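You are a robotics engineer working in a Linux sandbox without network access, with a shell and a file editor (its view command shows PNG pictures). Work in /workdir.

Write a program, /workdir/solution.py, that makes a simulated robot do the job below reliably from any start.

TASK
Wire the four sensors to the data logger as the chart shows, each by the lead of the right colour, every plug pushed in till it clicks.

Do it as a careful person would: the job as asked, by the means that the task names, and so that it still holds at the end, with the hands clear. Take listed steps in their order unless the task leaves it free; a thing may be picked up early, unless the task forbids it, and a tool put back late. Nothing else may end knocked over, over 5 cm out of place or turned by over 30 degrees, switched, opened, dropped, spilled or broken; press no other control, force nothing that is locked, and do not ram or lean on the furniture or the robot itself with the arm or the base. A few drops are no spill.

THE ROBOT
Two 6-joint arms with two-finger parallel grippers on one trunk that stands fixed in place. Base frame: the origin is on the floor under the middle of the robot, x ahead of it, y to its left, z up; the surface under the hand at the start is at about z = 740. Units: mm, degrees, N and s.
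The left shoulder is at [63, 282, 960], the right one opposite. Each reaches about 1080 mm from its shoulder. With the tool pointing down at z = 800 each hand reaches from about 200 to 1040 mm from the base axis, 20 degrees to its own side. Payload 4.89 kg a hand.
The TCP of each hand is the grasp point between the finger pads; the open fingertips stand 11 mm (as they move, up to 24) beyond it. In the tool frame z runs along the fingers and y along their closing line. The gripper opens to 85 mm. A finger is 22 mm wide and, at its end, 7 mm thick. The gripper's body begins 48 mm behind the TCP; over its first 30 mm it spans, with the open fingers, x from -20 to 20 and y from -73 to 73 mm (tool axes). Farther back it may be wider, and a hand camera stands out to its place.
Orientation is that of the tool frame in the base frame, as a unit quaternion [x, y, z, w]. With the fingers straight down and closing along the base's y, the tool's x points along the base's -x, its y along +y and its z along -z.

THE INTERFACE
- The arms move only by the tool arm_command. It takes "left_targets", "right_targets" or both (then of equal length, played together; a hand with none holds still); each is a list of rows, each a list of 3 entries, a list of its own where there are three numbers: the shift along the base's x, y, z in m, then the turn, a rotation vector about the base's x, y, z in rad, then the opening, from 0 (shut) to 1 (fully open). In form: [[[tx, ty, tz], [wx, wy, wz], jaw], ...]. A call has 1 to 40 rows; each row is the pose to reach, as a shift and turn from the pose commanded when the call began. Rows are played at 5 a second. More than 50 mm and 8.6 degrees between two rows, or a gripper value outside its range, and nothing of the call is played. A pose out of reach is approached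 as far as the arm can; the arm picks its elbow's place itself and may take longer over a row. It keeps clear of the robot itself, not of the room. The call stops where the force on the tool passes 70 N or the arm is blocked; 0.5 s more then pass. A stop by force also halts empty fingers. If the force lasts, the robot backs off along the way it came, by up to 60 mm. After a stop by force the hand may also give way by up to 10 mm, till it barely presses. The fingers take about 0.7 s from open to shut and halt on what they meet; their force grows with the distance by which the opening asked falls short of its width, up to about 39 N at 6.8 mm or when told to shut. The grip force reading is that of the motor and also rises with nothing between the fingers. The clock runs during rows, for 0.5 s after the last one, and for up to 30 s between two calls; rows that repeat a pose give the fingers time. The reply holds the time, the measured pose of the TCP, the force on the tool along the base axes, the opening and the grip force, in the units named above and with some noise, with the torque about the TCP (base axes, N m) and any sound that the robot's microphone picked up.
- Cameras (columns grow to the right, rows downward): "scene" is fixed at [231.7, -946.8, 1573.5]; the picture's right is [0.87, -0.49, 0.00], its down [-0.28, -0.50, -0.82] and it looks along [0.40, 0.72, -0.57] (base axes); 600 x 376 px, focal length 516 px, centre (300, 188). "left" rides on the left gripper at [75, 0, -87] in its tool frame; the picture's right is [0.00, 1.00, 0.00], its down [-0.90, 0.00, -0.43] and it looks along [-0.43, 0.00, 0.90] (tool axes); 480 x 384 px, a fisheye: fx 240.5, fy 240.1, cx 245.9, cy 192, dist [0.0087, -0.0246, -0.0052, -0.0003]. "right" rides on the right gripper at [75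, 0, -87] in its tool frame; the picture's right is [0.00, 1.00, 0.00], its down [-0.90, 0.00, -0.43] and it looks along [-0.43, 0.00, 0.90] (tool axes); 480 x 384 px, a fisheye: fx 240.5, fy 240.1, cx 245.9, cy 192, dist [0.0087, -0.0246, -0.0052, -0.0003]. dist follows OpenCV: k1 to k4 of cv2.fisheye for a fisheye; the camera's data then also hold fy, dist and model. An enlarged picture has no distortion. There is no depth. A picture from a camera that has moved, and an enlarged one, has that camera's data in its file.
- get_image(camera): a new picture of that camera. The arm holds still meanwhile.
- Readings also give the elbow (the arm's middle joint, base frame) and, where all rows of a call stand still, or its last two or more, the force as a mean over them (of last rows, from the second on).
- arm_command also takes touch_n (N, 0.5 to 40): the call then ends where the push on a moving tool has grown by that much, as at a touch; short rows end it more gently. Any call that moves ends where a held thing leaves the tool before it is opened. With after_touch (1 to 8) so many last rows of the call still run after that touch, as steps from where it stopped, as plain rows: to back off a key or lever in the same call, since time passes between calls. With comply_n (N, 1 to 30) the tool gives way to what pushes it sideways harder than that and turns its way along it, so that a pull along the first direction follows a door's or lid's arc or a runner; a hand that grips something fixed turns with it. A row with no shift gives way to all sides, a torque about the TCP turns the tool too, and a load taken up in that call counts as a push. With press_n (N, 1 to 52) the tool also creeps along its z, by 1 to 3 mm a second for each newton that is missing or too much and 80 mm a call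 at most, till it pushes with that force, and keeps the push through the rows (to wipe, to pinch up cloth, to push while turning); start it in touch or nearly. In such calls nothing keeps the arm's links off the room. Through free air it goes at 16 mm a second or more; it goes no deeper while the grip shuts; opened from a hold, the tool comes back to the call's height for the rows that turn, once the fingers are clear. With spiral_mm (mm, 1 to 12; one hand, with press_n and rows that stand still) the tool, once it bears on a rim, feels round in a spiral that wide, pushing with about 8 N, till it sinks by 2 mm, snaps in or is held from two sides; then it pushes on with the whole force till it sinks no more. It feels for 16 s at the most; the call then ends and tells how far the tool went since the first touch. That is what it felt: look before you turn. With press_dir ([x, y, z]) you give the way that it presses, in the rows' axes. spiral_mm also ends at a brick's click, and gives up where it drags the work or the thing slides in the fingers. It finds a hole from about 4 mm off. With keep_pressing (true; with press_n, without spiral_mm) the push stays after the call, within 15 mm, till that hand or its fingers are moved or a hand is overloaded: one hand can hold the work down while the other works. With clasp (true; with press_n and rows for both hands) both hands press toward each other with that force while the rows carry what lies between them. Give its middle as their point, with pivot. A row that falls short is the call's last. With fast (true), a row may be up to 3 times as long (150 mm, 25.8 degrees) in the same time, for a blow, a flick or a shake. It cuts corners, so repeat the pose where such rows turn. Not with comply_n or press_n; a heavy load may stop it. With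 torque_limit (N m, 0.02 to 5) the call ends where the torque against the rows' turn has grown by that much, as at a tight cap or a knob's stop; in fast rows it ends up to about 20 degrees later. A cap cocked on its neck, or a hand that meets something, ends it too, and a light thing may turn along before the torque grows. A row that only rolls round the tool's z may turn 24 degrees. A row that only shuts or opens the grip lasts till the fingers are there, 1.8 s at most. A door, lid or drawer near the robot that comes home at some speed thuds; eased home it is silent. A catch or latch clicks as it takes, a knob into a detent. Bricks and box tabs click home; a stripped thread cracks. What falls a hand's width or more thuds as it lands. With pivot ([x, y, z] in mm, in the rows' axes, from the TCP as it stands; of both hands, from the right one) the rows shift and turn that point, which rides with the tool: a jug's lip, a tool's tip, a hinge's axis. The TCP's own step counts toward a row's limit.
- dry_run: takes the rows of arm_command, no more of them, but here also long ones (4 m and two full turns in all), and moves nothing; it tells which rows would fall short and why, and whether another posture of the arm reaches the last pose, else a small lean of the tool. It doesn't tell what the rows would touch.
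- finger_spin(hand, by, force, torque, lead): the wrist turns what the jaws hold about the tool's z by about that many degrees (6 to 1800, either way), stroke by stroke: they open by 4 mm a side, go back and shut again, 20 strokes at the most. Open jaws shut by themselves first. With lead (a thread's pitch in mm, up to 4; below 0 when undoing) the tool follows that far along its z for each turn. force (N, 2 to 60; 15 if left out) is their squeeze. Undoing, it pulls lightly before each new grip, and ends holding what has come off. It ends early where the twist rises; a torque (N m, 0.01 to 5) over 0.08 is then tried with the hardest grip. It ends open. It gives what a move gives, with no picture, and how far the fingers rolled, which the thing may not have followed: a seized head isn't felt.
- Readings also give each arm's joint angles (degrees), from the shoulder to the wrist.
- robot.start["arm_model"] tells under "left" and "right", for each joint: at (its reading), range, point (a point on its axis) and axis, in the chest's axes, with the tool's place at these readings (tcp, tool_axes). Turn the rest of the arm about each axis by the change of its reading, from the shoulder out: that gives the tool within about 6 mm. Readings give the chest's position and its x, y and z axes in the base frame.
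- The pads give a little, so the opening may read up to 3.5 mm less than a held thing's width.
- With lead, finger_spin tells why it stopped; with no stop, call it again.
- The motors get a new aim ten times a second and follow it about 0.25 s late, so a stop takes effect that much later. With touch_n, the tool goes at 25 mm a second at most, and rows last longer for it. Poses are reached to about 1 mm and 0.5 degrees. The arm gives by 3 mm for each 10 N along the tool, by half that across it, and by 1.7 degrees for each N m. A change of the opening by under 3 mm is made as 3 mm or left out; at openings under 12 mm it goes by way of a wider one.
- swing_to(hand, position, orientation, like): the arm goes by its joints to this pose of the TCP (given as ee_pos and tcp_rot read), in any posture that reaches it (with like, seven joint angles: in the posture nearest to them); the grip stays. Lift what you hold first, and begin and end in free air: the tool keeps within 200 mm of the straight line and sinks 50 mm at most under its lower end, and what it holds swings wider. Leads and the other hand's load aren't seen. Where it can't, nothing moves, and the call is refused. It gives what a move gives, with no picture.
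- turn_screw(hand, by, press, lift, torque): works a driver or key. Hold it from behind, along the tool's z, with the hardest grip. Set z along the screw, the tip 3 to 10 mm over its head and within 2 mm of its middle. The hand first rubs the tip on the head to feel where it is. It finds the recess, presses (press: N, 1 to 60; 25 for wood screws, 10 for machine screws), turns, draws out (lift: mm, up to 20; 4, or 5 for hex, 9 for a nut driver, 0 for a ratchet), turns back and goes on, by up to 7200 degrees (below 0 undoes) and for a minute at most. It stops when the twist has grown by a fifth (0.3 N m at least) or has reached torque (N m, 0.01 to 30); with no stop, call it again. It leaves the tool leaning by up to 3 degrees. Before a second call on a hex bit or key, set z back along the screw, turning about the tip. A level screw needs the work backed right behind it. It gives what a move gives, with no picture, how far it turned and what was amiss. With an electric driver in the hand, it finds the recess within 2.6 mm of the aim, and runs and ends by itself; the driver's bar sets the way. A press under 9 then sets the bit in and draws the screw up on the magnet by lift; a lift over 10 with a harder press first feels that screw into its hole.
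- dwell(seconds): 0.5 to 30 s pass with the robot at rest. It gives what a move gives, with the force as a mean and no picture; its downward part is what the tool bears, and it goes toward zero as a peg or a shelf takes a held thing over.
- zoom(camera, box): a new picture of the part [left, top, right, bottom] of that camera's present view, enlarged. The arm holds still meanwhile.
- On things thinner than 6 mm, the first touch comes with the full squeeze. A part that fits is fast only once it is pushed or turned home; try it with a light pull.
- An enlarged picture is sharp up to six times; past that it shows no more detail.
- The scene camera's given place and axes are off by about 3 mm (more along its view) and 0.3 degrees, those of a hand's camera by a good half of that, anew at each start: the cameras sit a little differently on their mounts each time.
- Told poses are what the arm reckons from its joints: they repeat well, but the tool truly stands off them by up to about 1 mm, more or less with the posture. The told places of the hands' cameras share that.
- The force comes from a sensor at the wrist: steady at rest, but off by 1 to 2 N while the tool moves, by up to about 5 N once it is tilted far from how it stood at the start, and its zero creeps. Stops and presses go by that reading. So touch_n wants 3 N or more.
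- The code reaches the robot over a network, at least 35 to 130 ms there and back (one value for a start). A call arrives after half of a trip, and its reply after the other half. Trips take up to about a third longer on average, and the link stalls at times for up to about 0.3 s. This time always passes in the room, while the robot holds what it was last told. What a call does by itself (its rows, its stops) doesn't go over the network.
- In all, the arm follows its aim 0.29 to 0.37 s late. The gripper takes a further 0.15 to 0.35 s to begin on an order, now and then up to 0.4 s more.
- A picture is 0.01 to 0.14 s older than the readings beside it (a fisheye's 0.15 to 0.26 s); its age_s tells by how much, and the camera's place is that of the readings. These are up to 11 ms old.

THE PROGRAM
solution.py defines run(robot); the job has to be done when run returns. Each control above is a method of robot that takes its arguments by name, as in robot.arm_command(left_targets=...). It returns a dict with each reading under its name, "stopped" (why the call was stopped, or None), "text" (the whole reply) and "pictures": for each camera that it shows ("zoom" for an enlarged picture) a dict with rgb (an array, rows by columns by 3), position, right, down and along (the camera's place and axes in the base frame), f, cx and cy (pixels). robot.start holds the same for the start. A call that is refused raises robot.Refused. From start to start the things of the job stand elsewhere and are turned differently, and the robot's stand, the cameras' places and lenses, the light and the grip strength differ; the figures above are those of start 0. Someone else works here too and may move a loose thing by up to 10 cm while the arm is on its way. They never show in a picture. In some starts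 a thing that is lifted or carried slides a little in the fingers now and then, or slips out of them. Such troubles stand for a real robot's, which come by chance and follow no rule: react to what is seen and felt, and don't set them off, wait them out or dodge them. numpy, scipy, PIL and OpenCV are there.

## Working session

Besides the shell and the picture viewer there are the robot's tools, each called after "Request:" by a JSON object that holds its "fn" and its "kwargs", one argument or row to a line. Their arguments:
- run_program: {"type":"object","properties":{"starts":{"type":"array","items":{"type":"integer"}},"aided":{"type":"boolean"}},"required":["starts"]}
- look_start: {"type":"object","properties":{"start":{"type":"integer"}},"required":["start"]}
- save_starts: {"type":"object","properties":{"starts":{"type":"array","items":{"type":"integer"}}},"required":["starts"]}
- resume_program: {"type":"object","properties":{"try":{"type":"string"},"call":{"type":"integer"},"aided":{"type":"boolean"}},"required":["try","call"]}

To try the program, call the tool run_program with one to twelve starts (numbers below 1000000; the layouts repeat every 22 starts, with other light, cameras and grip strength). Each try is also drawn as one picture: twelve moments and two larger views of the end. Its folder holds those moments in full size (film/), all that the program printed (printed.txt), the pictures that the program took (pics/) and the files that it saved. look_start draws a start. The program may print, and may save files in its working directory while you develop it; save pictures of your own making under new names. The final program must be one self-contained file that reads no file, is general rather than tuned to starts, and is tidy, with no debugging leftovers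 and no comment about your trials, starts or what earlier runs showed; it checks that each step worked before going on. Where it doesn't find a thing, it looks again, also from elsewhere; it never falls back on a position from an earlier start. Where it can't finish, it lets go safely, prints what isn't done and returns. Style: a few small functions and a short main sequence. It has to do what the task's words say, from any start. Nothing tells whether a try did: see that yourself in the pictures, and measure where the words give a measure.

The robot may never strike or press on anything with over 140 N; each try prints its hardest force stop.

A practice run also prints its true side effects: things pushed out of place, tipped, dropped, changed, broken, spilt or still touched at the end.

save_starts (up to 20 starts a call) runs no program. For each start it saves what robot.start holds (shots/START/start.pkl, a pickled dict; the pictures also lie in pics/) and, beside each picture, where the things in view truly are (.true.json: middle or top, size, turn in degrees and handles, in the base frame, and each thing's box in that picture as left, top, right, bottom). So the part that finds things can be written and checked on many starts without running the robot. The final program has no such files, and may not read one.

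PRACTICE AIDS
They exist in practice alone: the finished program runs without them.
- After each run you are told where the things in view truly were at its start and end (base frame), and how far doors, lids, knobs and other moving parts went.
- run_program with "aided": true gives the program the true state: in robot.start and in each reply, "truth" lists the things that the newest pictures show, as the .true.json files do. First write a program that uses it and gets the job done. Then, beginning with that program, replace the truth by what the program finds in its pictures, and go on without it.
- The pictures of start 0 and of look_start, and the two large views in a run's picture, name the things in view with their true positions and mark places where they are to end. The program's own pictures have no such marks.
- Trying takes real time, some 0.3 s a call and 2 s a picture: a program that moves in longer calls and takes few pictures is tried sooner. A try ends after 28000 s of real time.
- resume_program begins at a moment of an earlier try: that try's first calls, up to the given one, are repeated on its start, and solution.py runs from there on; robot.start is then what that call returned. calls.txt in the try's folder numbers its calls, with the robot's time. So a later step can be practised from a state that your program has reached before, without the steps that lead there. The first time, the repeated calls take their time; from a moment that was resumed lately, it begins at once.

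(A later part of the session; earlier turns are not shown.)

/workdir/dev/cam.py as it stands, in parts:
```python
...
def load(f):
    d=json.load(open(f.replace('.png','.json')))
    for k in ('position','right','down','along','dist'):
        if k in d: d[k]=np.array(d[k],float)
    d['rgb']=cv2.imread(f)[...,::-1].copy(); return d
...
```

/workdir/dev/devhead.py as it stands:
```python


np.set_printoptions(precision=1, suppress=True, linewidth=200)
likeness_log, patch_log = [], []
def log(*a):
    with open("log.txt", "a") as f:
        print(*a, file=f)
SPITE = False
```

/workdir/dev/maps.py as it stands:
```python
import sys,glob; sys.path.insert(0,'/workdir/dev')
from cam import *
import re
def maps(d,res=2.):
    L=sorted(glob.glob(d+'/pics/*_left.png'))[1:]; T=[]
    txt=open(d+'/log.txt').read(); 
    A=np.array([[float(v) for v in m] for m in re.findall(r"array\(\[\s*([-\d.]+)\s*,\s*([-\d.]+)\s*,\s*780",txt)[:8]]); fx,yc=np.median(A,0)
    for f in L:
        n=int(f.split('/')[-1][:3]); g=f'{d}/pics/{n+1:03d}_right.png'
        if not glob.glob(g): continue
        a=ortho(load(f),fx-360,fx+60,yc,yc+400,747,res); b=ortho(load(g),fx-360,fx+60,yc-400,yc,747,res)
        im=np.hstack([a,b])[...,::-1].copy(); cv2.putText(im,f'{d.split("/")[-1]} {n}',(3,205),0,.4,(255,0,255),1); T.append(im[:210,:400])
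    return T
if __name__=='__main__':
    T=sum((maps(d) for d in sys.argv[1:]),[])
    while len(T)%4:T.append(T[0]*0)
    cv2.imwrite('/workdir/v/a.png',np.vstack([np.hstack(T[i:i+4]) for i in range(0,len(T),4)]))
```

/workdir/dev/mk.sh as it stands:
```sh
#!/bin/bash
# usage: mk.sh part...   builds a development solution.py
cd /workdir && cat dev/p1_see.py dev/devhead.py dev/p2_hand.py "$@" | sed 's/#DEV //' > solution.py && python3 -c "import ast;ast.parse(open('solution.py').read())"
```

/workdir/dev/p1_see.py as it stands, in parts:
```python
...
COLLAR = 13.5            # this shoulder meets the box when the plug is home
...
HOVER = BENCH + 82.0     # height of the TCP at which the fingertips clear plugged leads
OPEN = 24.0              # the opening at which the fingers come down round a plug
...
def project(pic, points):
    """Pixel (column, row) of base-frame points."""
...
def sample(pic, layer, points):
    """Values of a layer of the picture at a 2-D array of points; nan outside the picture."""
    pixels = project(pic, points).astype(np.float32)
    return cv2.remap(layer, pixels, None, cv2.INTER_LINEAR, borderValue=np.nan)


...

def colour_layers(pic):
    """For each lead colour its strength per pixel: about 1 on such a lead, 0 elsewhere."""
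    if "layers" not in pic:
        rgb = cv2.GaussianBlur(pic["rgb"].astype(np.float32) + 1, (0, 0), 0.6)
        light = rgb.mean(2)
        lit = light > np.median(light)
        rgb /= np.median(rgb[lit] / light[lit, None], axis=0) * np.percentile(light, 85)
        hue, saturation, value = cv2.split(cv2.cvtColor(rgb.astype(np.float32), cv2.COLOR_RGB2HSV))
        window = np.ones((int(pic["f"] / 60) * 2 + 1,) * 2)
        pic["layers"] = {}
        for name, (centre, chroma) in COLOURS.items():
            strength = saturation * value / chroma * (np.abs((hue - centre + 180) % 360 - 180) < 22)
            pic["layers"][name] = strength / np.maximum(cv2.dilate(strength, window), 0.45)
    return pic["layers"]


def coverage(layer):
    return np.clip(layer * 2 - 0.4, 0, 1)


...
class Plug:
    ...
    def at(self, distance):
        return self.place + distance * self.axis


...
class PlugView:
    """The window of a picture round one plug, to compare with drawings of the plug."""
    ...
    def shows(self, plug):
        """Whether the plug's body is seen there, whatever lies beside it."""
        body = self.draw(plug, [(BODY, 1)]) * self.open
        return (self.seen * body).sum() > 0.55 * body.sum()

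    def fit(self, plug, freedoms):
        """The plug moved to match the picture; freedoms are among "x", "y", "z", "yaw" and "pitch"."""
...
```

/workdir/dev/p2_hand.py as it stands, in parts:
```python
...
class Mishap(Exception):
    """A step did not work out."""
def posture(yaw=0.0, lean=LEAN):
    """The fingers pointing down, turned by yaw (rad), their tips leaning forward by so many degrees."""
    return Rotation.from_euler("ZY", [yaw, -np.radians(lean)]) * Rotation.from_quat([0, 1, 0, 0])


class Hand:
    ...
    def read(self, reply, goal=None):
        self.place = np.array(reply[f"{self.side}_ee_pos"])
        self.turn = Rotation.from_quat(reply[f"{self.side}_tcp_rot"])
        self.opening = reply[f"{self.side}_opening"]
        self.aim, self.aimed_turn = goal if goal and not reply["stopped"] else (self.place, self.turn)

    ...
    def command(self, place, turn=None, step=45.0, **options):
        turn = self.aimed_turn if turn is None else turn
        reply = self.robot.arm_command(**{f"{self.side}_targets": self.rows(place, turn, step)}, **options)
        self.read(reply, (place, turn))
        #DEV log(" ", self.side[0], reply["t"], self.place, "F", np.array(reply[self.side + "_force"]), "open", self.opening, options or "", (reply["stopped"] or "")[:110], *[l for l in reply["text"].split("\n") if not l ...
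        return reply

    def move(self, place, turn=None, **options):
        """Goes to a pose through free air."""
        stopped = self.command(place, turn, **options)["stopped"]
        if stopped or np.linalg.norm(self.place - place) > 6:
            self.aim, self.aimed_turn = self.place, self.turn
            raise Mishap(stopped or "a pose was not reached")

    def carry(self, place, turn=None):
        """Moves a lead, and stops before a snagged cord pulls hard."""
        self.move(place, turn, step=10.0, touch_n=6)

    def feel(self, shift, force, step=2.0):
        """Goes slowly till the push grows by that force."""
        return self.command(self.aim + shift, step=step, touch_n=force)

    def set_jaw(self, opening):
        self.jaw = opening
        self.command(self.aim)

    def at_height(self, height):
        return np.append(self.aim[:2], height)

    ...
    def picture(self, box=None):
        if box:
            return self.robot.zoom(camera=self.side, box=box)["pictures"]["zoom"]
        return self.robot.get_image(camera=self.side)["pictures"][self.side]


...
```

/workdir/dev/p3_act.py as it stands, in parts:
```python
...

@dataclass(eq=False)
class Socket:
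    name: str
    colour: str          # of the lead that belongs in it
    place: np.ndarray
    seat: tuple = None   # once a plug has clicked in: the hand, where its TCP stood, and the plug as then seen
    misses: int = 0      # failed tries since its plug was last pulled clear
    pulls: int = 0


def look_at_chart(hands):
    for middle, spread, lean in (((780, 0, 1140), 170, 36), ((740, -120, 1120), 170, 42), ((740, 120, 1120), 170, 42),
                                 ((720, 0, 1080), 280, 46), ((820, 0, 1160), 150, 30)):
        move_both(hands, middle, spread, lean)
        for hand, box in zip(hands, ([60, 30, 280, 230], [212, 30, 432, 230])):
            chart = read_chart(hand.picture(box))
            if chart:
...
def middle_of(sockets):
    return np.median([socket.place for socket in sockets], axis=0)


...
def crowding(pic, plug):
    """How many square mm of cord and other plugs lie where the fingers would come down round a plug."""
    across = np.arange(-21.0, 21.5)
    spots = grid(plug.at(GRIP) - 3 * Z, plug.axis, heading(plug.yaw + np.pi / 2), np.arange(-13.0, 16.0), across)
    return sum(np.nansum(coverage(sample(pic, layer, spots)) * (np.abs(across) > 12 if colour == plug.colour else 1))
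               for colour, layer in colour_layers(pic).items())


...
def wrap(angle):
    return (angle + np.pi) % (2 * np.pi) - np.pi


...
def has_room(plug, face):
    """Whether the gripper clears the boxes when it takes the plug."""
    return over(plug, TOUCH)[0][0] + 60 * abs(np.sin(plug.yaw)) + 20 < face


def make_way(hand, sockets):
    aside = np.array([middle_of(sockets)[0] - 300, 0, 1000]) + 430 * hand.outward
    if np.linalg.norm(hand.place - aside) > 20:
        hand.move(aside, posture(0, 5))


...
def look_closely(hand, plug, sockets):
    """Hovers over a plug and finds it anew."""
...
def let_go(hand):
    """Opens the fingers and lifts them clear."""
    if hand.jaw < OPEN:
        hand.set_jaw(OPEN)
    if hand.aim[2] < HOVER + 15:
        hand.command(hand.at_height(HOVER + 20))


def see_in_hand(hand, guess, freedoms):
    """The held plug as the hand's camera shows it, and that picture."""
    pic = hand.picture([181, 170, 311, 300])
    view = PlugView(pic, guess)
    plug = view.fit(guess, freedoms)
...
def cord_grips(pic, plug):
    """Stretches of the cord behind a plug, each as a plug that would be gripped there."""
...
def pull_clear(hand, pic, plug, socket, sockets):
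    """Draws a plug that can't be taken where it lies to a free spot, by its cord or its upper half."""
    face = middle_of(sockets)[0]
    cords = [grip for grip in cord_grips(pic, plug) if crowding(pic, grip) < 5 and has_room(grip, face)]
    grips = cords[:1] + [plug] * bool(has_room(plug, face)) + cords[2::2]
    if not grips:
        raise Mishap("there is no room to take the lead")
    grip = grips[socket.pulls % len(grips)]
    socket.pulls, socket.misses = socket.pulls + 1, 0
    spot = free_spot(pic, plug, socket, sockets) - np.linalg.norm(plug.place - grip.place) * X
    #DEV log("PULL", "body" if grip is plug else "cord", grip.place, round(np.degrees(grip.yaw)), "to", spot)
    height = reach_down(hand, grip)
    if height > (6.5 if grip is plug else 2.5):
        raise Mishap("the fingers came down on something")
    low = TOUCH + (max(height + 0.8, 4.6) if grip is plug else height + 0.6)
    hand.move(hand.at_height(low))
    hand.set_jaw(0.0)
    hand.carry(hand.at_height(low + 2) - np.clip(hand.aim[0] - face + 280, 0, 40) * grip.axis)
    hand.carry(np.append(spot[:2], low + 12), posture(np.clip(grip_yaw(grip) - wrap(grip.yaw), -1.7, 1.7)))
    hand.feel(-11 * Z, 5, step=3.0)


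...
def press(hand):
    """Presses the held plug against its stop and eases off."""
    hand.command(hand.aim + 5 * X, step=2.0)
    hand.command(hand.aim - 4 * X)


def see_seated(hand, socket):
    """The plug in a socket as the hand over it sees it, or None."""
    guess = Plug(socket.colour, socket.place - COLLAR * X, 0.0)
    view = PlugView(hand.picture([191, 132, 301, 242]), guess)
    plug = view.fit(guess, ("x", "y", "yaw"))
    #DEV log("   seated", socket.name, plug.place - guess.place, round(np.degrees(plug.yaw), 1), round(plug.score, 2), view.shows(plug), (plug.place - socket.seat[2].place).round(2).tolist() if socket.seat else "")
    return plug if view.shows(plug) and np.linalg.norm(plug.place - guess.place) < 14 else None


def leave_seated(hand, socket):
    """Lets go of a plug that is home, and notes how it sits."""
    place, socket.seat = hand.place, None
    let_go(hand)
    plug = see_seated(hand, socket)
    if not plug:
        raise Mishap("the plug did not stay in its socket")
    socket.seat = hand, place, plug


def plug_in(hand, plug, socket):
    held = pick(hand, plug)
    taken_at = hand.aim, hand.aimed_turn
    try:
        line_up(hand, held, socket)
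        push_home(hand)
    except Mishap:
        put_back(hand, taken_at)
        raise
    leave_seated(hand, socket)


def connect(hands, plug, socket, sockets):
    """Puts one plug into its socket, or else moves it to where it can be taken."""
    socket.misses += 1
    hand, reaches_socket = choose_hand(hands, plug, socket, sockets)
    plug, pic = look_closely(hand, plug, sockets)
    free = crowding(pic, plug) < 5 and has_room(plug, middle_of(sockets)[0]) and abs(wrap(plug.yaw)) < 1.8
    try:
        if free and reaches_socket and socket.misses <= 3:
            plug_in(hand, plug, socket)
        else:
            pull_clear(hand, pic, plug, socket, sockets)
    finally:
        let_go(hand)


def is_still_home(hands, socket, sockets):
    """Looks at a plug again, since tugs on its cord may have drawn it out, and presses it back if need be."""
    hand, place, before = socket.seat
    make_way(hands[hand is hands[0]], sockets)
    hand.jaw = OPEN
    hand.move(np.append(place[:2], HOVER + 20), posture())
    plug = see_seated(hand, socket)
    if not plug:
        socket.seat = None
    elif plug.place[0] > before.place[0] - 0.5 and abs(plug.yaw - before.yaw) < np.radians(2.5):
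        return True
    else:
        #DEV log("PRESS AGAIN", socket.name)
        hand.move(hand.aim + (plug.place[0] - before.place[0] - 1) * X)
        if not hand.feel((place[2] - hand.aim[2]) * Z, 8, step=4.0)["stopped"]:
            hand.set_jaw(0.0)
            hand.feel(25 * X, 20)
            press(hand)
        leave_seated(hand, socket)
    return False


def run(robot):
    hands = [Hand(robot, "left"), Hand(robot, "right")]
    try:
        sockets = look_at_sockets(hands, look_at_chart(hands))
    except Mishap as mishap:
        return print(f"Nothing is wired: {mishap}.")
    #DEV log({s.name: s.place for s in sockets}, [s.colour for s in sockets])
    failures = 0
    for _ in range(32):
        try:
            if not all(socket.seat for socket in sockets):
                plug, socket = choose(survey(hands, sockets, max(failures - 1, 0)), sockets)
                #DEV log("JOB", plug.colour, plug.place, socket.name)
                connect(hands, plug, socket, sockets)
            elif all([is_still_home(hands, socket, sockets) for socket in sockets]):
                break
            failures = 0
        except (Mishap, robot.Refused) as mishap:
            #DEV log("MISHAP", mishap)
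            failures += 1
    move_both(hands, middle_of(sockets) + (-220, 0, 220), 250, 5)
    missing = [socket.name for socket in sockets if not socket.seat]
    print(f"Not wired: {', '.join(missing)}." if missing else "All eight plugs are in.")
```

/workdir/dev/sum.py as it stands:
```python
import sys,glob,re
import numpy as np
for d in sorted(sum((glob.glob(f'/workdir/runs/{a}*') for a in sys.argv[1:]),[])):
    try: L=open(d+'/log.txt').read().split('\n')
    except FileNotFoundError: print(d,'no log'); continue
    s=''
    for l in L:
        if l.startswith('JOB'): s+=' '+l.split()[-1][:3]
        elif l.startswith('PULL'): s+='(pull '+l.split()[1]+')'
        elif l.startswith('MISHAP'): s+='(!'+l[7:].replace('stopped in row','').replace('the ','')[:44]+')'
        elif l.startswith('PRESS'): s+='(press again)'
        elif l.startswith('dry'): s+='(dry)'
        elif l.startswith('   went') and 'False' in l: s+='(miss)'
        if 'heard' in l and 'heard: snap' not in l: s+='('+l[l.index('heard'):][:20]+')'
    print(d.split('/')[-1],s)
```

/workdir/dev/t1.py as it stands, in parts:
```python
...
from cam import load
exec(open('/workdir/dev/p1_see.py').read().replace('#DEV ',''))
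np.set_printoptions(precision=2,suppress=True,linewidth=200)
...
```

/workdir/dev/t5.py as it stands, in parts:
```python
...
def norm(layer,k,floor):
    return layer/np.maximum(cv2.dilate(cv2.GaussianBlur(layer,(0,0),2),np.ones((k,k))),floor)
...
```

View /workdir/v/a.png

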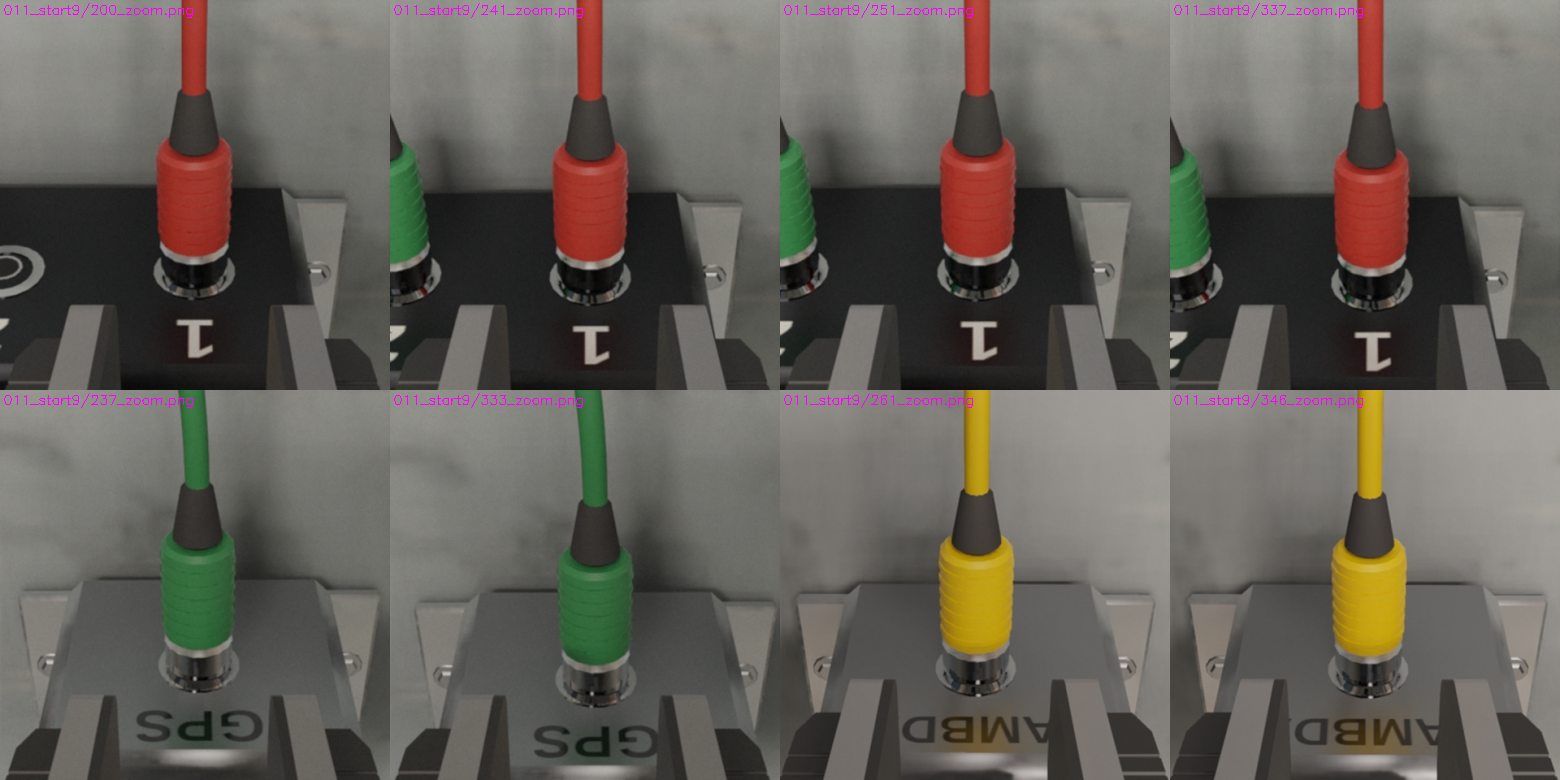

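```bash
cd /workdir/dev; python3 - <<'EOF'
s=open('p1_see.py').read()
s=s.replace('''def colour_layers(pic):''','''def align(pic, earlier, point):
    """Corrects a picture's camera by what an earlier, like picture shows round a fixed point."""
    corner = project(earlier, point).astype(int) - (60, 40)
    patch = earlier["rgb"][corner[1]:corner[1] + 80, corner[0]:corner[0] + 120]
    found = cv2.minMaxLoc(cv2.matchTemplate(pic["rgb"], patch, cv2.TM_CCOEFF_NORMED))[3]
    right, down = found - corner + project(earlier, point) - project(pic, point)
    return pic | {"cx": pic["cx"] + right, "cy": pic["cy"] + down}


def colour_layers(pic):''',1)
s=s.replace('''    right, down = found - corner + project(earlier, point) - project(pic, point)
    return pic | {"cx": pic["cx"] + right, "cy": pic["cy"] + down}
''','''    right, down = np.clip(found - corner + project(earlier, point) - project(pic, point), -15, 15)
    return pic | {"cx": pic["cx"] + right, "cy": pic["cy"] + down}
''')
open('p1_see.py','w').write(s)
EOF
cat > t13.py <<'EOF'
import t1,json,re
from t1 import *
COL={'GPS':'green','2':'green','LEAN':'red','1':'red','LAMBDA':'yellow','4':'yellow','BEACON':'blue','3':'blue'}
for d in sorted(glob.glob('/workdir/runs/011_start*')):
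    Z_=[p for p in (load(f) for f in sorted(glob.glob(d+'/pics/*zoom.png'))) if 930<p['f']<1100 and p['rgb'].shape[:2]==(480,480)]
    L=[l.split() for l in open(d+'/log.txt') if l.startswith('   seated')]
    print(d,len(Z_),len(L)); ref={}; s=''
    for p,l in zip(Z_,L):
        n=l[1]; g=Plug(COL[n],np.array([p['position'][0]+93,p['position'][1],780.]),0.0)
        if l[-1] in('True','False'):
            q=PlugView(p,g).fit(g,('x','y','yaw')); q=PlugView(p,q).fit(q,('x','y','yaw')); ref[n]=(p,q)
        else:
            e,b=ref[n]; a=align(p,e,b.at(COLLAR)+10*Z); q=PlugView(a,b).fit(b,('x','y','yaw'))
            s+=f' {n[:3]}({(q.place-b.place)[0]:.2f},{np.degrees(q.yaw-b.yaw):.1f}|{a["cx"]-p["cx"]:.0f},{a["cy"]-p["cy"]:.0f})'
    print(s)
EOF
python3 t13.py
```

```text
/workdir/runs/011_start10 28 28
 GPS(-0.05,0.2|1,2) LEA(0.96,0.3|15,15) 1(-1.84,-2.9|2,-2) 2(-0.09,0.0|-4,3) 3(0.04,-0.1|-0,1) 4(-0.09,-0.3|-1,-2) LAM(-0.19,0.3|-3,-3) BEA(-0.08,-0.7|2,-3) GPS(-0.04,0.2|-0,0) LEA(-0.00,0.0|1,-2) 1(0.02,0.0|2,-2) 2(-0.20,0.1|-1,5) 3(0.08,-0.1|-0,1) 4(-0.01,-0.1|-1,-1) LAM(0.12,-0.1|1,1) BEA(0.02,0.0|1,-1)
/workdir/runs/011_start4 52 52
 GPS(-0.15,0.6|1,2) LEA(0.01,-0.1|1,-2) 1(0.04,0.1|2,1) 2(0.12,-0.2|5,-2) 3(0.01,-0.0|-1,3) 4(-0.12,-0.0|-2,-4) LAM(-0.13,0.3|-4,4) BEA(0.02,-0.5|1,1) GPS(-0.08,0.4|1,0) LEA(-0.00,-0.1|1,-3) 1(-0.08,0.7|0,-1) 2(-0.11,-0.1|-0,-1) 3(-0.05,-0.0|-1,3) 4(-0.12,-0.1|2,-0) LAM(-0.07,0.3|-1,-1) BEA(0.05,-0.6|1,-0) GPS(-0.11,0.4|3,2) LEA(0.01,-0.1|3,-3) 1(-0.09,0.2|1,-1) 2(0.11,-0.2|5,-4) 3(0.10,0.2|-4,1) 4(0.18,0.1|-3,-0) LAM(-0.15,0.3|0,-0) BEA(-0.13,-0.6|1,-1) GPS(-0.14,0.5|2,2) LEA(0.02,-0.0|1,-1) 1(-0.15,-0.0|4,2) 2(0.03,-0.1|-1,-2) 3(-0.16,-0.0|1,3) 4(-0.02,-0.0|-1,-2) LAM(-0.18,0.3|-2,-6) BEA(-0.09,-0.6|-0,-0) GPS(-0.13,0.4|3,2) LEA(-0.05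,0.0|-0,-1) 1(0.02,-0.1|6,-1) 2(-0.01,-0.1|-0,-0) 3(0.06,0.2|-2,2) 4(-0.09,-0.0|-0,3) LAM(0.17,0.1|-5,-2) BEA(-0.09,-0.7|2,0)
/workdir/runs/011_start7 25 25
 GPS(-0.07,0.1|-1,2) LEA(-0.15,-0.5|-1,-1) 1(-0.19,-0.1|1,0) 2(-0.15,-0.1|-1,-1) 3(0.02,-0.2|-2,2) 4(0.01,-0.2|1,-2) LAM(-0.14,-0.1|-2,-2) BEA(-0.07,-0.3|-1,-1) GPS(-0.03,-0.0|1,-1) LEA(-0.07,-0.3|-1,1) 1(-0.07,0.0|-0,5) 2(-0.18,-0.2|2,0) 3(0.00,-0.1|-0,7) 4(0.07,-0.2|-2,-2) LAM(-0.14,0.0|-2,-1) BEA(-0.08,-0.2|-2,-2)
/workdir/runs/011_start9 45 45
 GPS(-0.16,0.2|-1,-3) LEA(-0.02,0.2|-2,2) 1(-0.49,-0.1|0,-1) 2(0.10,-0.1|6,-0) 3(-0.15,0.1|-2,1) 4(-0.01,-0.2|-0,1) LAM(0.05,-0.0|1,-4) BEA(-0.05,-0.5|4,2) GPS(-0.11,-0.0|3,1) LEA(-0.02,0.1|-2,2) 1(0.00,-0.0|-3,-2) 2(0.06,0.0|3,-2) 3(-0.01,0.1|-2,-1) 4(-0.16,-0.2|0,-4) LAM(-0.01,-0.2|3,-1) BEA(-0.02,-0.5|3,-1) GPS(-0.11,-0.1|1,1) LEA(-0.01,0.0|-1,1) 1(0.08,0.1|-3,-2) 2(-0.07,-0.1|1,3) 3(-0.05,0.2|-3,0) 4(0.05,0.1|-2,-3) LAM(0.04,-0.0|-1,-1) BEA(-0.05,-0.5|2,-1) GPS(-0.20,0.1|1,1) LEA(0.03,0.2|-3,1) 1(-0.07,0.0|0,-1) 2(0.00,-0.2|6,3) 3(-0.06,0.2|-2,1) 4(0.07,-0.1|0,2) LAM(0.08,-0.0|0,-1) BEA(-0.06,-0.5|2,0)
```

```bash
cd /workdir/dev; python3 - <<'EOF'
s=open('p3_act.py').read()
def rep(a,b):
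    global s
    assert s.count(a)==1,a
    s=s.replace(a,b)
rep('''@dataclass(eq=False)
class Socket:
    name: str
    colour: str          # of the lead that belongs in it
    place: np.ndarray
    seat: tuple = None   # once a plug has clicked in: the hand, where its TCP stood, and the plug as then seen
''','''@dataclass
class Seat:
    """How a plug sat once it had clicked in."""
    hand: Hand
    grip: np.ndarray     # where that hand's TCP stood
    plug: Plug
    pic: dict


@dataclass(eq=False)
class Socket:
    name: str
    colour: str          # of the lead that belongs in it
    place: np.ndarray
    seat: Seat = None
''')
rep('''    """How many square mm of cord and other plugs lie where the fingers would come down round a plug."""
''','''    """How many square mm are taken, or out of sight, where the fingers would come down round a plug."""
''')
rep('''    return sum(np.nansum(coverage(sample(pic, layer, spots)) * (np.abs(across) > 12 if colour == plug.colour else 1))
               for colour, layer in colour_layers(pic).items())
''','''    taken = sum(coverage(sample(pic, layer, spots)) * (np.abs(across) > 12 if colour == plug.colour else 1)
                for colour, layer in colour_layers(pic).items())
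    return np.nan_to_num(taken, nan=1).sum()
''')
rep('''    """Opens the fingers and lifts them clear."""
    if hand.jaw < OPEN:
        hand.set_jaw(OPEN)
    if hand.aim[2] < HOVER + 15:
        hand.command(hand.at_height(HOVER + 20))
''','''    hand.set_jaw(OPEN)
    hand.command(hand.at_height(HOVER + 20))


def shed_cords(hand, face):
    """Lets go and moves toward the boxes, so that a cord that has caught round a finger slackens and falls off."""
    let_go(hand)
    hand.command(hand.aim + np.clip(face - 60 - hand.aim[0], 0, 50) * X)
''')
rep('''    cords = [grip for grip in cord_grips(pic, plug) if crowding(pic, grip) < 5 and has_room(grip, face)]
    grips = cords[:1] + [plug] * bool(has_room(plug, face)) + cords[2::2]
''','''    cords = [grip for grip in cord_grips(pic, plug) if has_room(grip, face)]
    free = [grip for grip in cords if crowding(pic, grip) < 5]
    grips = (free[:1] + ([plug] if has_room(plug, face) else []) + free[2::2]) or cords
''')
rep('''    hand.carry(hand.at_height(low + 2) - np.clip(hand.aim[0] - face + 280, 0, 40) * grip.axis)
''','''    hand.carry(hand.at_height(low + 8))
    hand.carry(hand.aim - np.clip(hand.aim[0] - face + 280, 0, 40) * grip.axis)
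''')
a=s.index('def see_seated('); b=s.index('def plug_in(')
s=s[:a]+'''def see_seated(hand, socket):
    """The plug in a socket as the hand over it sees it, or None, and that picture."""
    pic = hand.picture([191, 132, 301, 242])
    guess = Plug(socket.colour, socket.place - COLLAR * X, 0.0)
    if socket.seat:
        guess = socket.seat.plug
        pic = align(pic, socket.seat.pic, guess.at(COLLAR) + 10 * Z)
    view = PlugView(pic, guess)
    plug = view.fit(guess, ("x", "y", "yaw"))
    #DEV log("   seated", socket.name, (plug.place - guess.place).round(2).tolist(), round(np.degrees(plug.yaw - guess.yaw), 1), round(plug.score, 2), view.shows(plug), "again" if socket.seat else "")
    return plug if view.shows(plug) and np.linalg.norm(plug.place - guess.place) < 14 else None, pic


def leave_seated(hand, socket):
    """Lets go of a plug that is home, and notes how it sits."""
    grip, socket.seat = hand.place, None
    let_go(hand)
    plug, pic = see_seated(hand, socket)
    if not plug:
        raise Mishap("the plug did not stay in its socket")
    socket.seat = Seat(hand, grip, plug, pic)


'''+s[b:]
rep('''    plug, pic = look_closely(hand, plug, sockets)
    free = crowding(pic, plug) < 5 and has_room(plug, middle_of(sockets)[0]) and abs(wrap(plug.yaw)) < 1.8
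''','''    plug, pic = look_closely(hand, plug, sockets)
    face = middle_of(sockets)[0]
    free = crowding(pic, plug) < 5 and has_room(plug, face) and abs(wrap(plug.yaw)) < 1.8
''')
rep('''    finally:
        let_go(hand)
''','''    finally:
        if not socket.seat:
            shed_cords(hand, face)
''')
a=s.index('def is_still_home('); b=s.index('def run(')
s=s[:a]+'''def is_still_home(hands, socket, sockets):
    """Looks at a plug again, since tugs on its cord may have drawn it out, and presses it back if need be."""
    seat, hand = socket.seat, socket.seat.hand
    make_way(hands[hand is hands[0]], sockets)
    hand.jaw = OPEN
    hand.move(np.append(seat.grip[:2], HOVER + 20), posture())
    plug, _ = see_seated(hand, socket)
    if not plug:
        socket.seat = None
        return False
    creep = seat.plug.place[0] - plug.place[0]
    if creep < 0.4 and abs(plug.yaw - seat.plug.yaw) < np.radians(2):
        return True
    #DEV log("PRESS AGAIN", socket.name)
    hand.move(hand.aim - (creep + 1) * X)
    if not hand.feel((seat.grip[2] - hand.aim[2]) * Z, 8, step=4.0)["stopped"]:
        hand.set_jaw(0.0)
        hand.feel(25 * X, 20)
        press(hand)
    leave_seated(hand, socket)
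    return False


'''+s[b:]
open('p3_act.py','w').write(s)
EOF
./mk.sh dev/p3_act.py
```

```text
(no output)
```

Request:
{"fn": "run_program", "kwargs": {
  "starts": [10,11,12,13,14,15]
}}

```text
start 10: the program ran to its end; ended at 465 s after 295 calls; force stops 0; side effects: none; picture: runs/013_start10/film.png
truly, at the start (base frame, mm): green lead middle [637.0, 300.0, 744.0]; green plug middle [753.0, 403.0, 747.0], turned -76.0 degrees; green plug middle [785.0, 269.0, 747.0], turned -77.0 degrees; red lead middle [636.0, 177.0, 745.0]; red plug middle [798.0, 165.0, 747.0], turned -118.0 degrees; red plug middle [706.0, 43.0, 747.0], turned -122.0 degrees; yellow lead middle [656.0, 31.0, 743.0]; yellow plug middle [794.0, 98.0, 747.0], turned -95.0 degrees; yellow plug middle [790.0, -46.0, 747.0], turned -94.0 degrees; blue lead middle [588.0, -225.0, 742.0]; blue plug middle [715.0, -140.0, 747.0], turned -84.0 degrees; blue plug middle [731.0, -279.0, 747.0], turned -84.0 degrees
truly, at the end (base frame, mm): green lead middle [747.0, 211.0, 761.0]; green plug middle [869.0, 350.0, 780.0], turned -90.0 degrees; green plug middle [869.0, 70.0, 780.0], turned -90.0 degrees; red lead middle [736.0, 156.0, 758.0]; red plug middle [869.0, 230.0, 780.0], turned -90.0 degrees; red plug middle [869.0, 110.0, 780.0], turned -90.0 degrees; yellow lead middle [734.0, -65.0, 758.0]; yellow plug middle [869.0, -10.0, 780.0], turned -90.0 degrees; yellow plug middle [869.0, -130.0, 780.0], turned -90.0 degrees; blue lead middle [747.0, -111.0, 759.0]; blue plug middle [869.0, 30.0, 780.0], turned -90.0 degrees; blue plug middle [869.0, -250.0, 780.0], turned -90.0 degrees
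All eight plugs are in.

start 11: the program ran to its end; ended at 787 s after 488 calls; force stops 0; side effects: none; picture: runs/013_start11/film.png
truly, at the start (base frame, mm): green lead middle [634.0, 348.0, 743.0]; green plug middle [786.0, 330.0, 747.0], turned -124.0 degrees; green plug middle [708.0, 213.0, 747.0], turned -124.0 degrees; red lead middle [607.0, -9.0, 744.0]; red plug middle [639.0, 127.0, 747.0], turned -48.0 degrees; red plug middle [774.0, 36.0, 747.0], turned -61.0 degrees; yellow lead middle [599.0, -33.0, 743.0]; yellow plug middle [755.0, -44.0, 747.0], turned -123.0 degrees; yellow plug middle [679.0, -163.0, 747.0], turned -121.0 degrees; blue lead middle [585.0, -279.0, 743.0]; blue plug middle [728.0, -224.0, 747.0], turned -96.0 degrees; blue plug middle [713.0, -363.0, 747.0], turned -96.0 degrees
truly, at the end (base frame, mm): green lead middle [691.0, 169.0, 754.0]; green plug middle [819.0, 300.0, 780.0], turned -90.0 degrees; green plug middle [806.0, 9.0, 748.0], turned -113.0 degrees; red lead middle [684.0, 100.0, 751.0]; red plug middle [819.0, 180.0, 780.0], turned -90.0 degrees; red plug middle [812.0, 67.0, 747.0], turned -70.0 degrees; yellow lead middle [679.0, -67.0, 750.0]; yellow plug middle [798.0, 48.0, 747.0], turned -83.0 degrees; yellow plug middle [819.0, -180.0, 780.0], turned -90.0 degrees; blue lead middle [697.0, -161.0, 759.0]; blue plug middle [819.0, -20.0, 780.0], turned -90.0 degrees; blue plug middle [819.0, -300.0, 780.0], turned -90.0 degrees
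Not wired: 4.

start 12: the program ran to its end; ended at 352 s after 230 calls; force stops 0; side effects: none; picture: runs/013_start12/film.png
truly, at the start (base frame, mm): green lead middle [677.0, 159.0, 743.0]; green plug middle [803.0, 246.0, 747.0], turned -83.0 degrees; green plug middle [821.0, 107.0, 747.0], turned -83.0 degrees; red lead middle [708.0, 88.0, 744.0]; red plug middle [847.0, 162.0, 747.0], turned -87.0 degrees; red plug middle [843.0, 23.0, 747.0], turned -89.0 degrees; yellow lead middle [660.0, -179.0, 743.0]; yellow plug middle [743.0, -51.0, 747.0], turned -60.0 degrees; yellow plug middle [813.0, -172.0, 747.0], turned -60.0 degrees; blue lead middle [653.0, -347.0, 743.0]; blue plug middle [764.0, -241.0, 747.0], turned -73.0 degrees; blue plug middle [804.0, -375.0, 747.0], turned -73.0 degrees
truly, at the end (base frame, mm): green lead middle [748.0, 160.0, 759.0]; green plug middle [869.0, 300.0, 780.0], turned -90.0 degrees; green plug middle [869.0, 20.0, 780.0], turned -90.0 degrees; red lead middle [734.0, 119.0, 757.0]; red plug middle [869.0, 180.0, 780.0], turned -90.0 degrees; red plug middle [869.0, 60.0, 779.0], turned -90.0 degrees; yellow lead middle [735.0, -115.0, 757.0]; yellow plug middle [869.0, -60.0, 780.0], turned -90.0 degrees; yellow plug middle [869.0, -180.0, 780.0], turned -90.0 degrees; blue lead middle [747.0, -159.0, 761.0]; blue plug middle [869.0, -20.0, 780.0], turned -90.0 degrees; blue plug middle [869.0, -300.0, 780.0], turned -90.0 degrees
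All eight plugs are in.

start 13: the program ran to its end; ended at 467 s after 302 calls; force stops 0; side effects: none; picture: runs/013_start13/film.png
truly, at the start (base frame, mm): green lead middle [507.0, 258.0, 739.0]; green plug middle [642.0, 329.0, 747.0], turned -90.0 degrees; green plug middle [645.0, 189.0, 747.0], turned -90.0 degrees; red lead middle [641.0, 219.0, 743.0]; red plug middle [794.0, 228.0, 747.0], turned -114.0 degrees; red plug middle [737.0, 100.0, 747.0], turned -114.0 degrees; yellow lead middle [614.0, -85.0, 744.0]; yellow plug middle [724.0, 24.0, 747.0], turned -73.0 degrees; yellow plug middle [764.0, -111.0, 747.0], turned -67.0 degrees; blue lead middle [618.0, -62.0, 745.0]; blue plug middle [766.0, -62.0, 747.0], turned -116.0 degrees; blue plug middle [712.0, -188.0, 747.0], turned -116.0 degrees
truly, at the end (base frame, mm): green lead middle [697.0, 211.0, 761.0]; green plug middle [819.0, 350.0, 780.0], turned -90.0 degrees; green plug middle [819.0, 70.0, 780.0], turned -90.0 degrees; red lead middle [685.0, 163.0, 756.0]; red plug middle [819.0, 230.0, 780.0], turned -90.0 degrees; red plug middle [819.0, 110.0, 780.0], turned -90.0 degrees; yellow lead middle [684.0, -69.0, 758.0]; yellow plug middle [819.0, -10.0, 780.0], turned -90.0 degrees; yellow plug middle [819.0, -130.0, 780.0], turned -90.0 degrees; blue lead middle [697.0, -110.0, 759.0]; blue plug middle [819.0, 30.0, 780.0], turned -90.0 degrees; blue plug middle [819.0, -250.0, 780.0], turned -90.0 degrees
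All eight plugs are in.

start 14: the program ran to its end; ended at 804 s after 494 calls; force stops 0; side effects: none; picture: runs/013_start14/film.png
truly, at the start (base frame, mm): green lead middle [641.0, 191.0, 744.0]; green plug middle [749.0, 303.0, 747.0], turned -69.0 degrees; green plug middle [790.0, 171.0, 747.0], turned -72.0 degrees; red lead middle [642.0, 251.0, 744.0]; red plug middle [795.0, 239.0, 747.0], turned -121.0 degrees; red plug middle [723.0, 119.0, 747.0], turned -124.0 degrees; yellow lead middle [608.0, 48.0, 744.0]; yellow plug middle [758.0, 17.0, 747.0], turned -129.0 degrees; yellow plug middle [669.0, -92.0, 747.0], turned -129.0 degrees; blue lead middle [624.0, -310.0, 743.0]; blue plug middle [731.0, -201.0, 747.0], turned -72.0 degrees; blue plug middle [776.0, -333.0, 747.0], turned -71.0 degrees
truly, at the end (base frame, mm): green lead middle [663.0, 202.0, 753.0]; green plug middle [819.0, 349.0, 780.0], turned -87.0 degrees; green plug middle [733.0, 90.0, 747.0], turned -70.0 degrees; red lead middle [652.0, 176.0, 751.0]; red plug middle [819.0, 230.0, 779.0], turned -90.0 degrees; red plug middle [734.0, 42.0, 748.0], turned -119.0 degrees; yellow lead middle [651.0, -32.0, 752.0]; yellow plug middle [735.0, 71.0, 749.0], turned -91.0 degrees; yellow plug middle [819.0, -130.0, 780.0], turned -90.0 degrees; blue lead middle [651.0, -267.0, 751.0]; blue plug middle [731.0, -199.0, 747.0], turned -81.0 degrees; blue plug middle [819.0, -250.0, 780.0], turned -90.0 degrees
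Not wired: 2, 3, 4.

start 15: the program ran to its end; ended at 338 s after 212 calls; force stops 0; side effects: none; picture: runs/013_start15/film.png
truly, at the start (base frame, mm): green lead middle [502.0, 352.0, 743.0]; green plug middle [655.0, 346.0, 747.0], turned -119.0 degrees; green plug middle [587.0, 224.0, 747.0], turned -119.0 degrees; red lead middle [559.0, 50.0, 743.0]; red plug middle [674.0, 151.0, 747.0], turned -76.0 degrees; red plug middle [708.0, 16.0, 747.0], turned -76.0 degrees; yellow lead middle [605.0, -112.0, 744.0]; yellow plug middle [742.0, -42.0, 747.0], turned -90.0 degrees; yellow plug middle [741.0, -182.0, 747.0], turned -90.0 degrees; blue lead middle [492.0, -128.0, 743.0]; blue plug middle [645.0, -113.0, 747.0], turned -112.0 degrees; blue plug middle [593.0, -243.0, 747.0], turned -112.0 degrees
truly, at the end (base frame, mm): green lead middle [647.0, 158.0, 761.0]; green plug middle [769.0, 300.0, 780.0], turned -90.0 degrees; green plug middle [769.0, 20.0, 780.0], turned -90.0 degrees; red lead middle [635.0, 123.0, 757.0]; red plug middle [769.0, 180.0, 780.0], turned -90.0 degrees; red plug middle [769.0, 60.0, 780.0], turned -90.0 degrees; yellow lead middle [634.0, -116.0, 758.0]; yellow plug middle [769.0, -60.0, 780.0], turned -90.0 degrees; yellow plug middle [769.0, -180.0, 780.0], turned -90.0 degrees; blue lead middle [647.0, -160.0, 759.0]; blue plug middle [769.0, -20.0, 780.0], turned -90.0 degrees; blue plug middle [769.0, -300.0, 780.0], turned -90.0 degrees
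All eight plugs are in.
```

```bash
cd /workdir; python3 dev/sum.py 013; python3 dev/maps.py runs/013_start11
```

```text
013_start10  LAM BEA GPS LEA 1 4(pull cord) 4 2(pull body) 2 3(pull cord) 3(press again)
013_start11  LEA LAM BEA GPS 1 2 3 4(pull body)(!fingers came down on something) 4(pull body)(!fingers came down on something) 4(pull body)(!fingers came down on something) 4(pull body)(!fingers came down on something) 4(pull body)(!fingers came down on something) 4(pull body)(!fingers came down on something) 4(pull body)(!fingers came down on something) 4(pull body)(!fingers came down on something) 4(!plug is no longer where it was seen) 4(pull body)(! 2 (right hand): force on tool changed by as) 4(pull body)(heard: pop)(! 2 (right hand): force on tool changed by as) 4(pull body)(!fingers came down on something) 4(pull body)(!fingers came down on something) 4(pull body)(!fingers came down on something) 4(pull body)(!fingers came down on something) 4(pull body)(!fingers came down on something) 4(pull body)(!fingers came down on something) 4(pull body)(!fingers came down on something) 4(pull body)(!fingers came down on something) 4(pull body)(!fingers came down on something) 4(pull body)(!fingers came down on something) 4(pull body)(!fingers came down on something) 4(pull body)(!fingers came down on something) 4(pull body)(heard: pop)(!fingers came down on something) 4(pull body)(!fingers came down on something)
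013_start12  LEA 4 1 GPS 2(!fingers came down on something) LAM 3 BEA 2
013_start13  4 BEA LAM 3 GPS LEA 1 2(pull body) 2(pull body) 2(press again)(press again)
013_start14  LAM LEA(pull cord) LEA GPS BEA 4(pull cord) 1(pull body)(! 2 (left hand): force on tool changed by as ) 1(pull body) 1(pull body) 4(pull body)(!fingers came down on something) 4(pull body)(!fingers came down on something) 1(pull body) 1 2(pull cord)(!fingers came down on something) 4(pull cord)(! 2 (right hand): force on tool changed by as) 2(pull cord)(!fingers came down on something) 2(pull cord)(heard: pop)(! 2 (left hand): force on tool changed by as ) 2(pull cord)(!fingers came down on something) 2(pull cord)(!fingers came down on something) 4(pull cord) 4(pull body)(!fingers came down on something) 4(pull body)(!fingers came down on something) 4(pull body)(!fingers came down on something) 4(pull body)(!fingers came down on something) 4(pull body)(!fingers came down on something) 4(pull body)(!fingers came down on something) 4(pull body)(!fingers came down on something) 4(pull body)(!fingers came down on something) 4(pull body)(!fingers came down on something) 4(pull body)(!fingers came down on something) 4(pull body)(!fingers came down on something) 4(pull body)(!fingers came down on something)
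013_start15  LEA 1 2 GPS LAM 4 BEA 3
```

View /workdir/v/a.png

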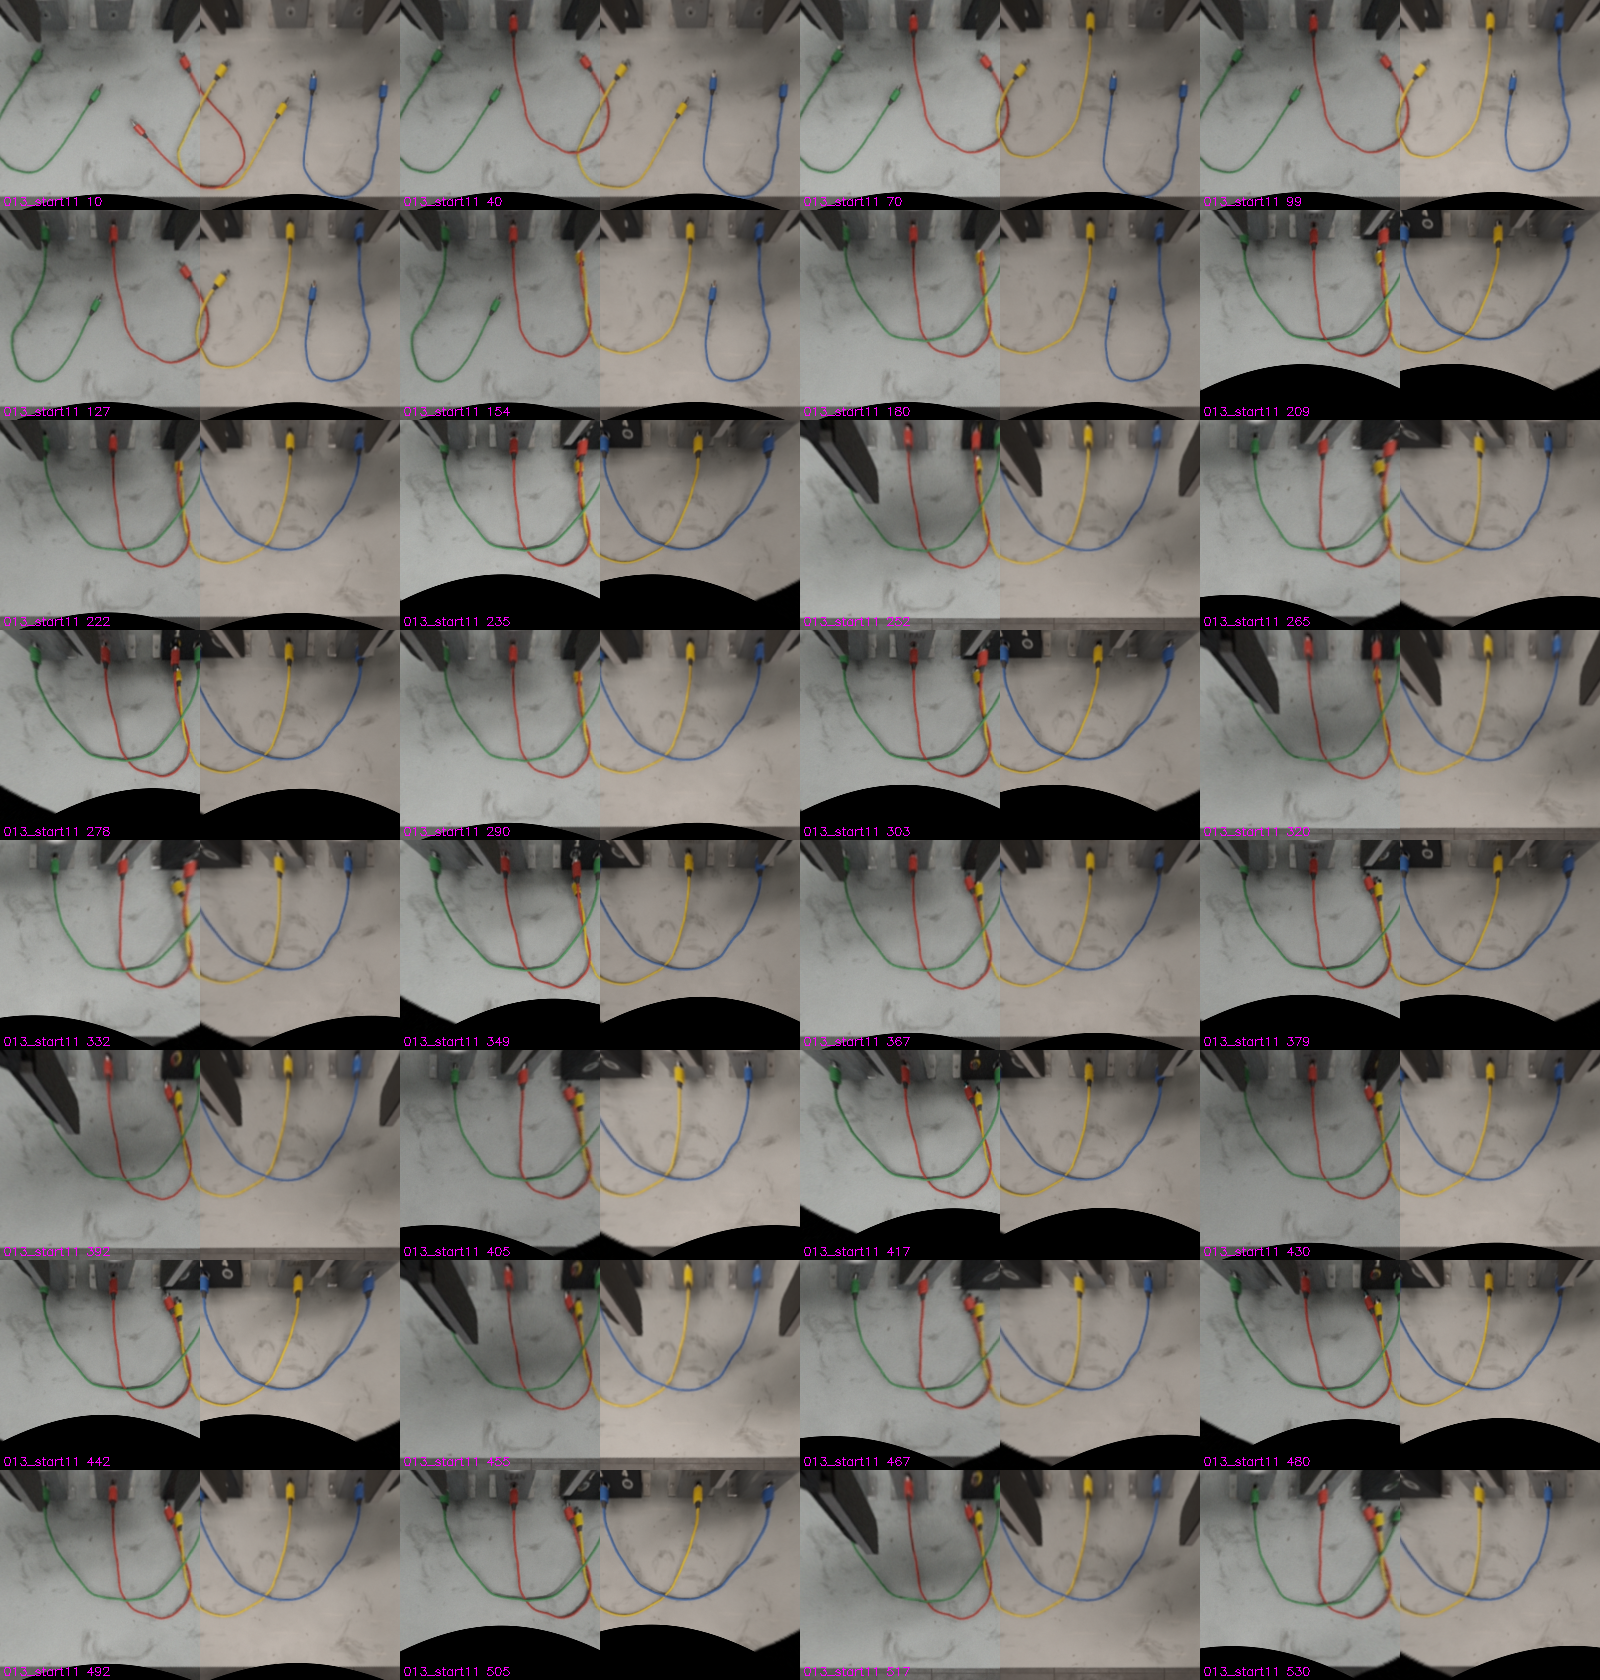

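```bash
cd /workdir; python3 dev/maps.py runs/013_start14
```

```text
(no output)
```

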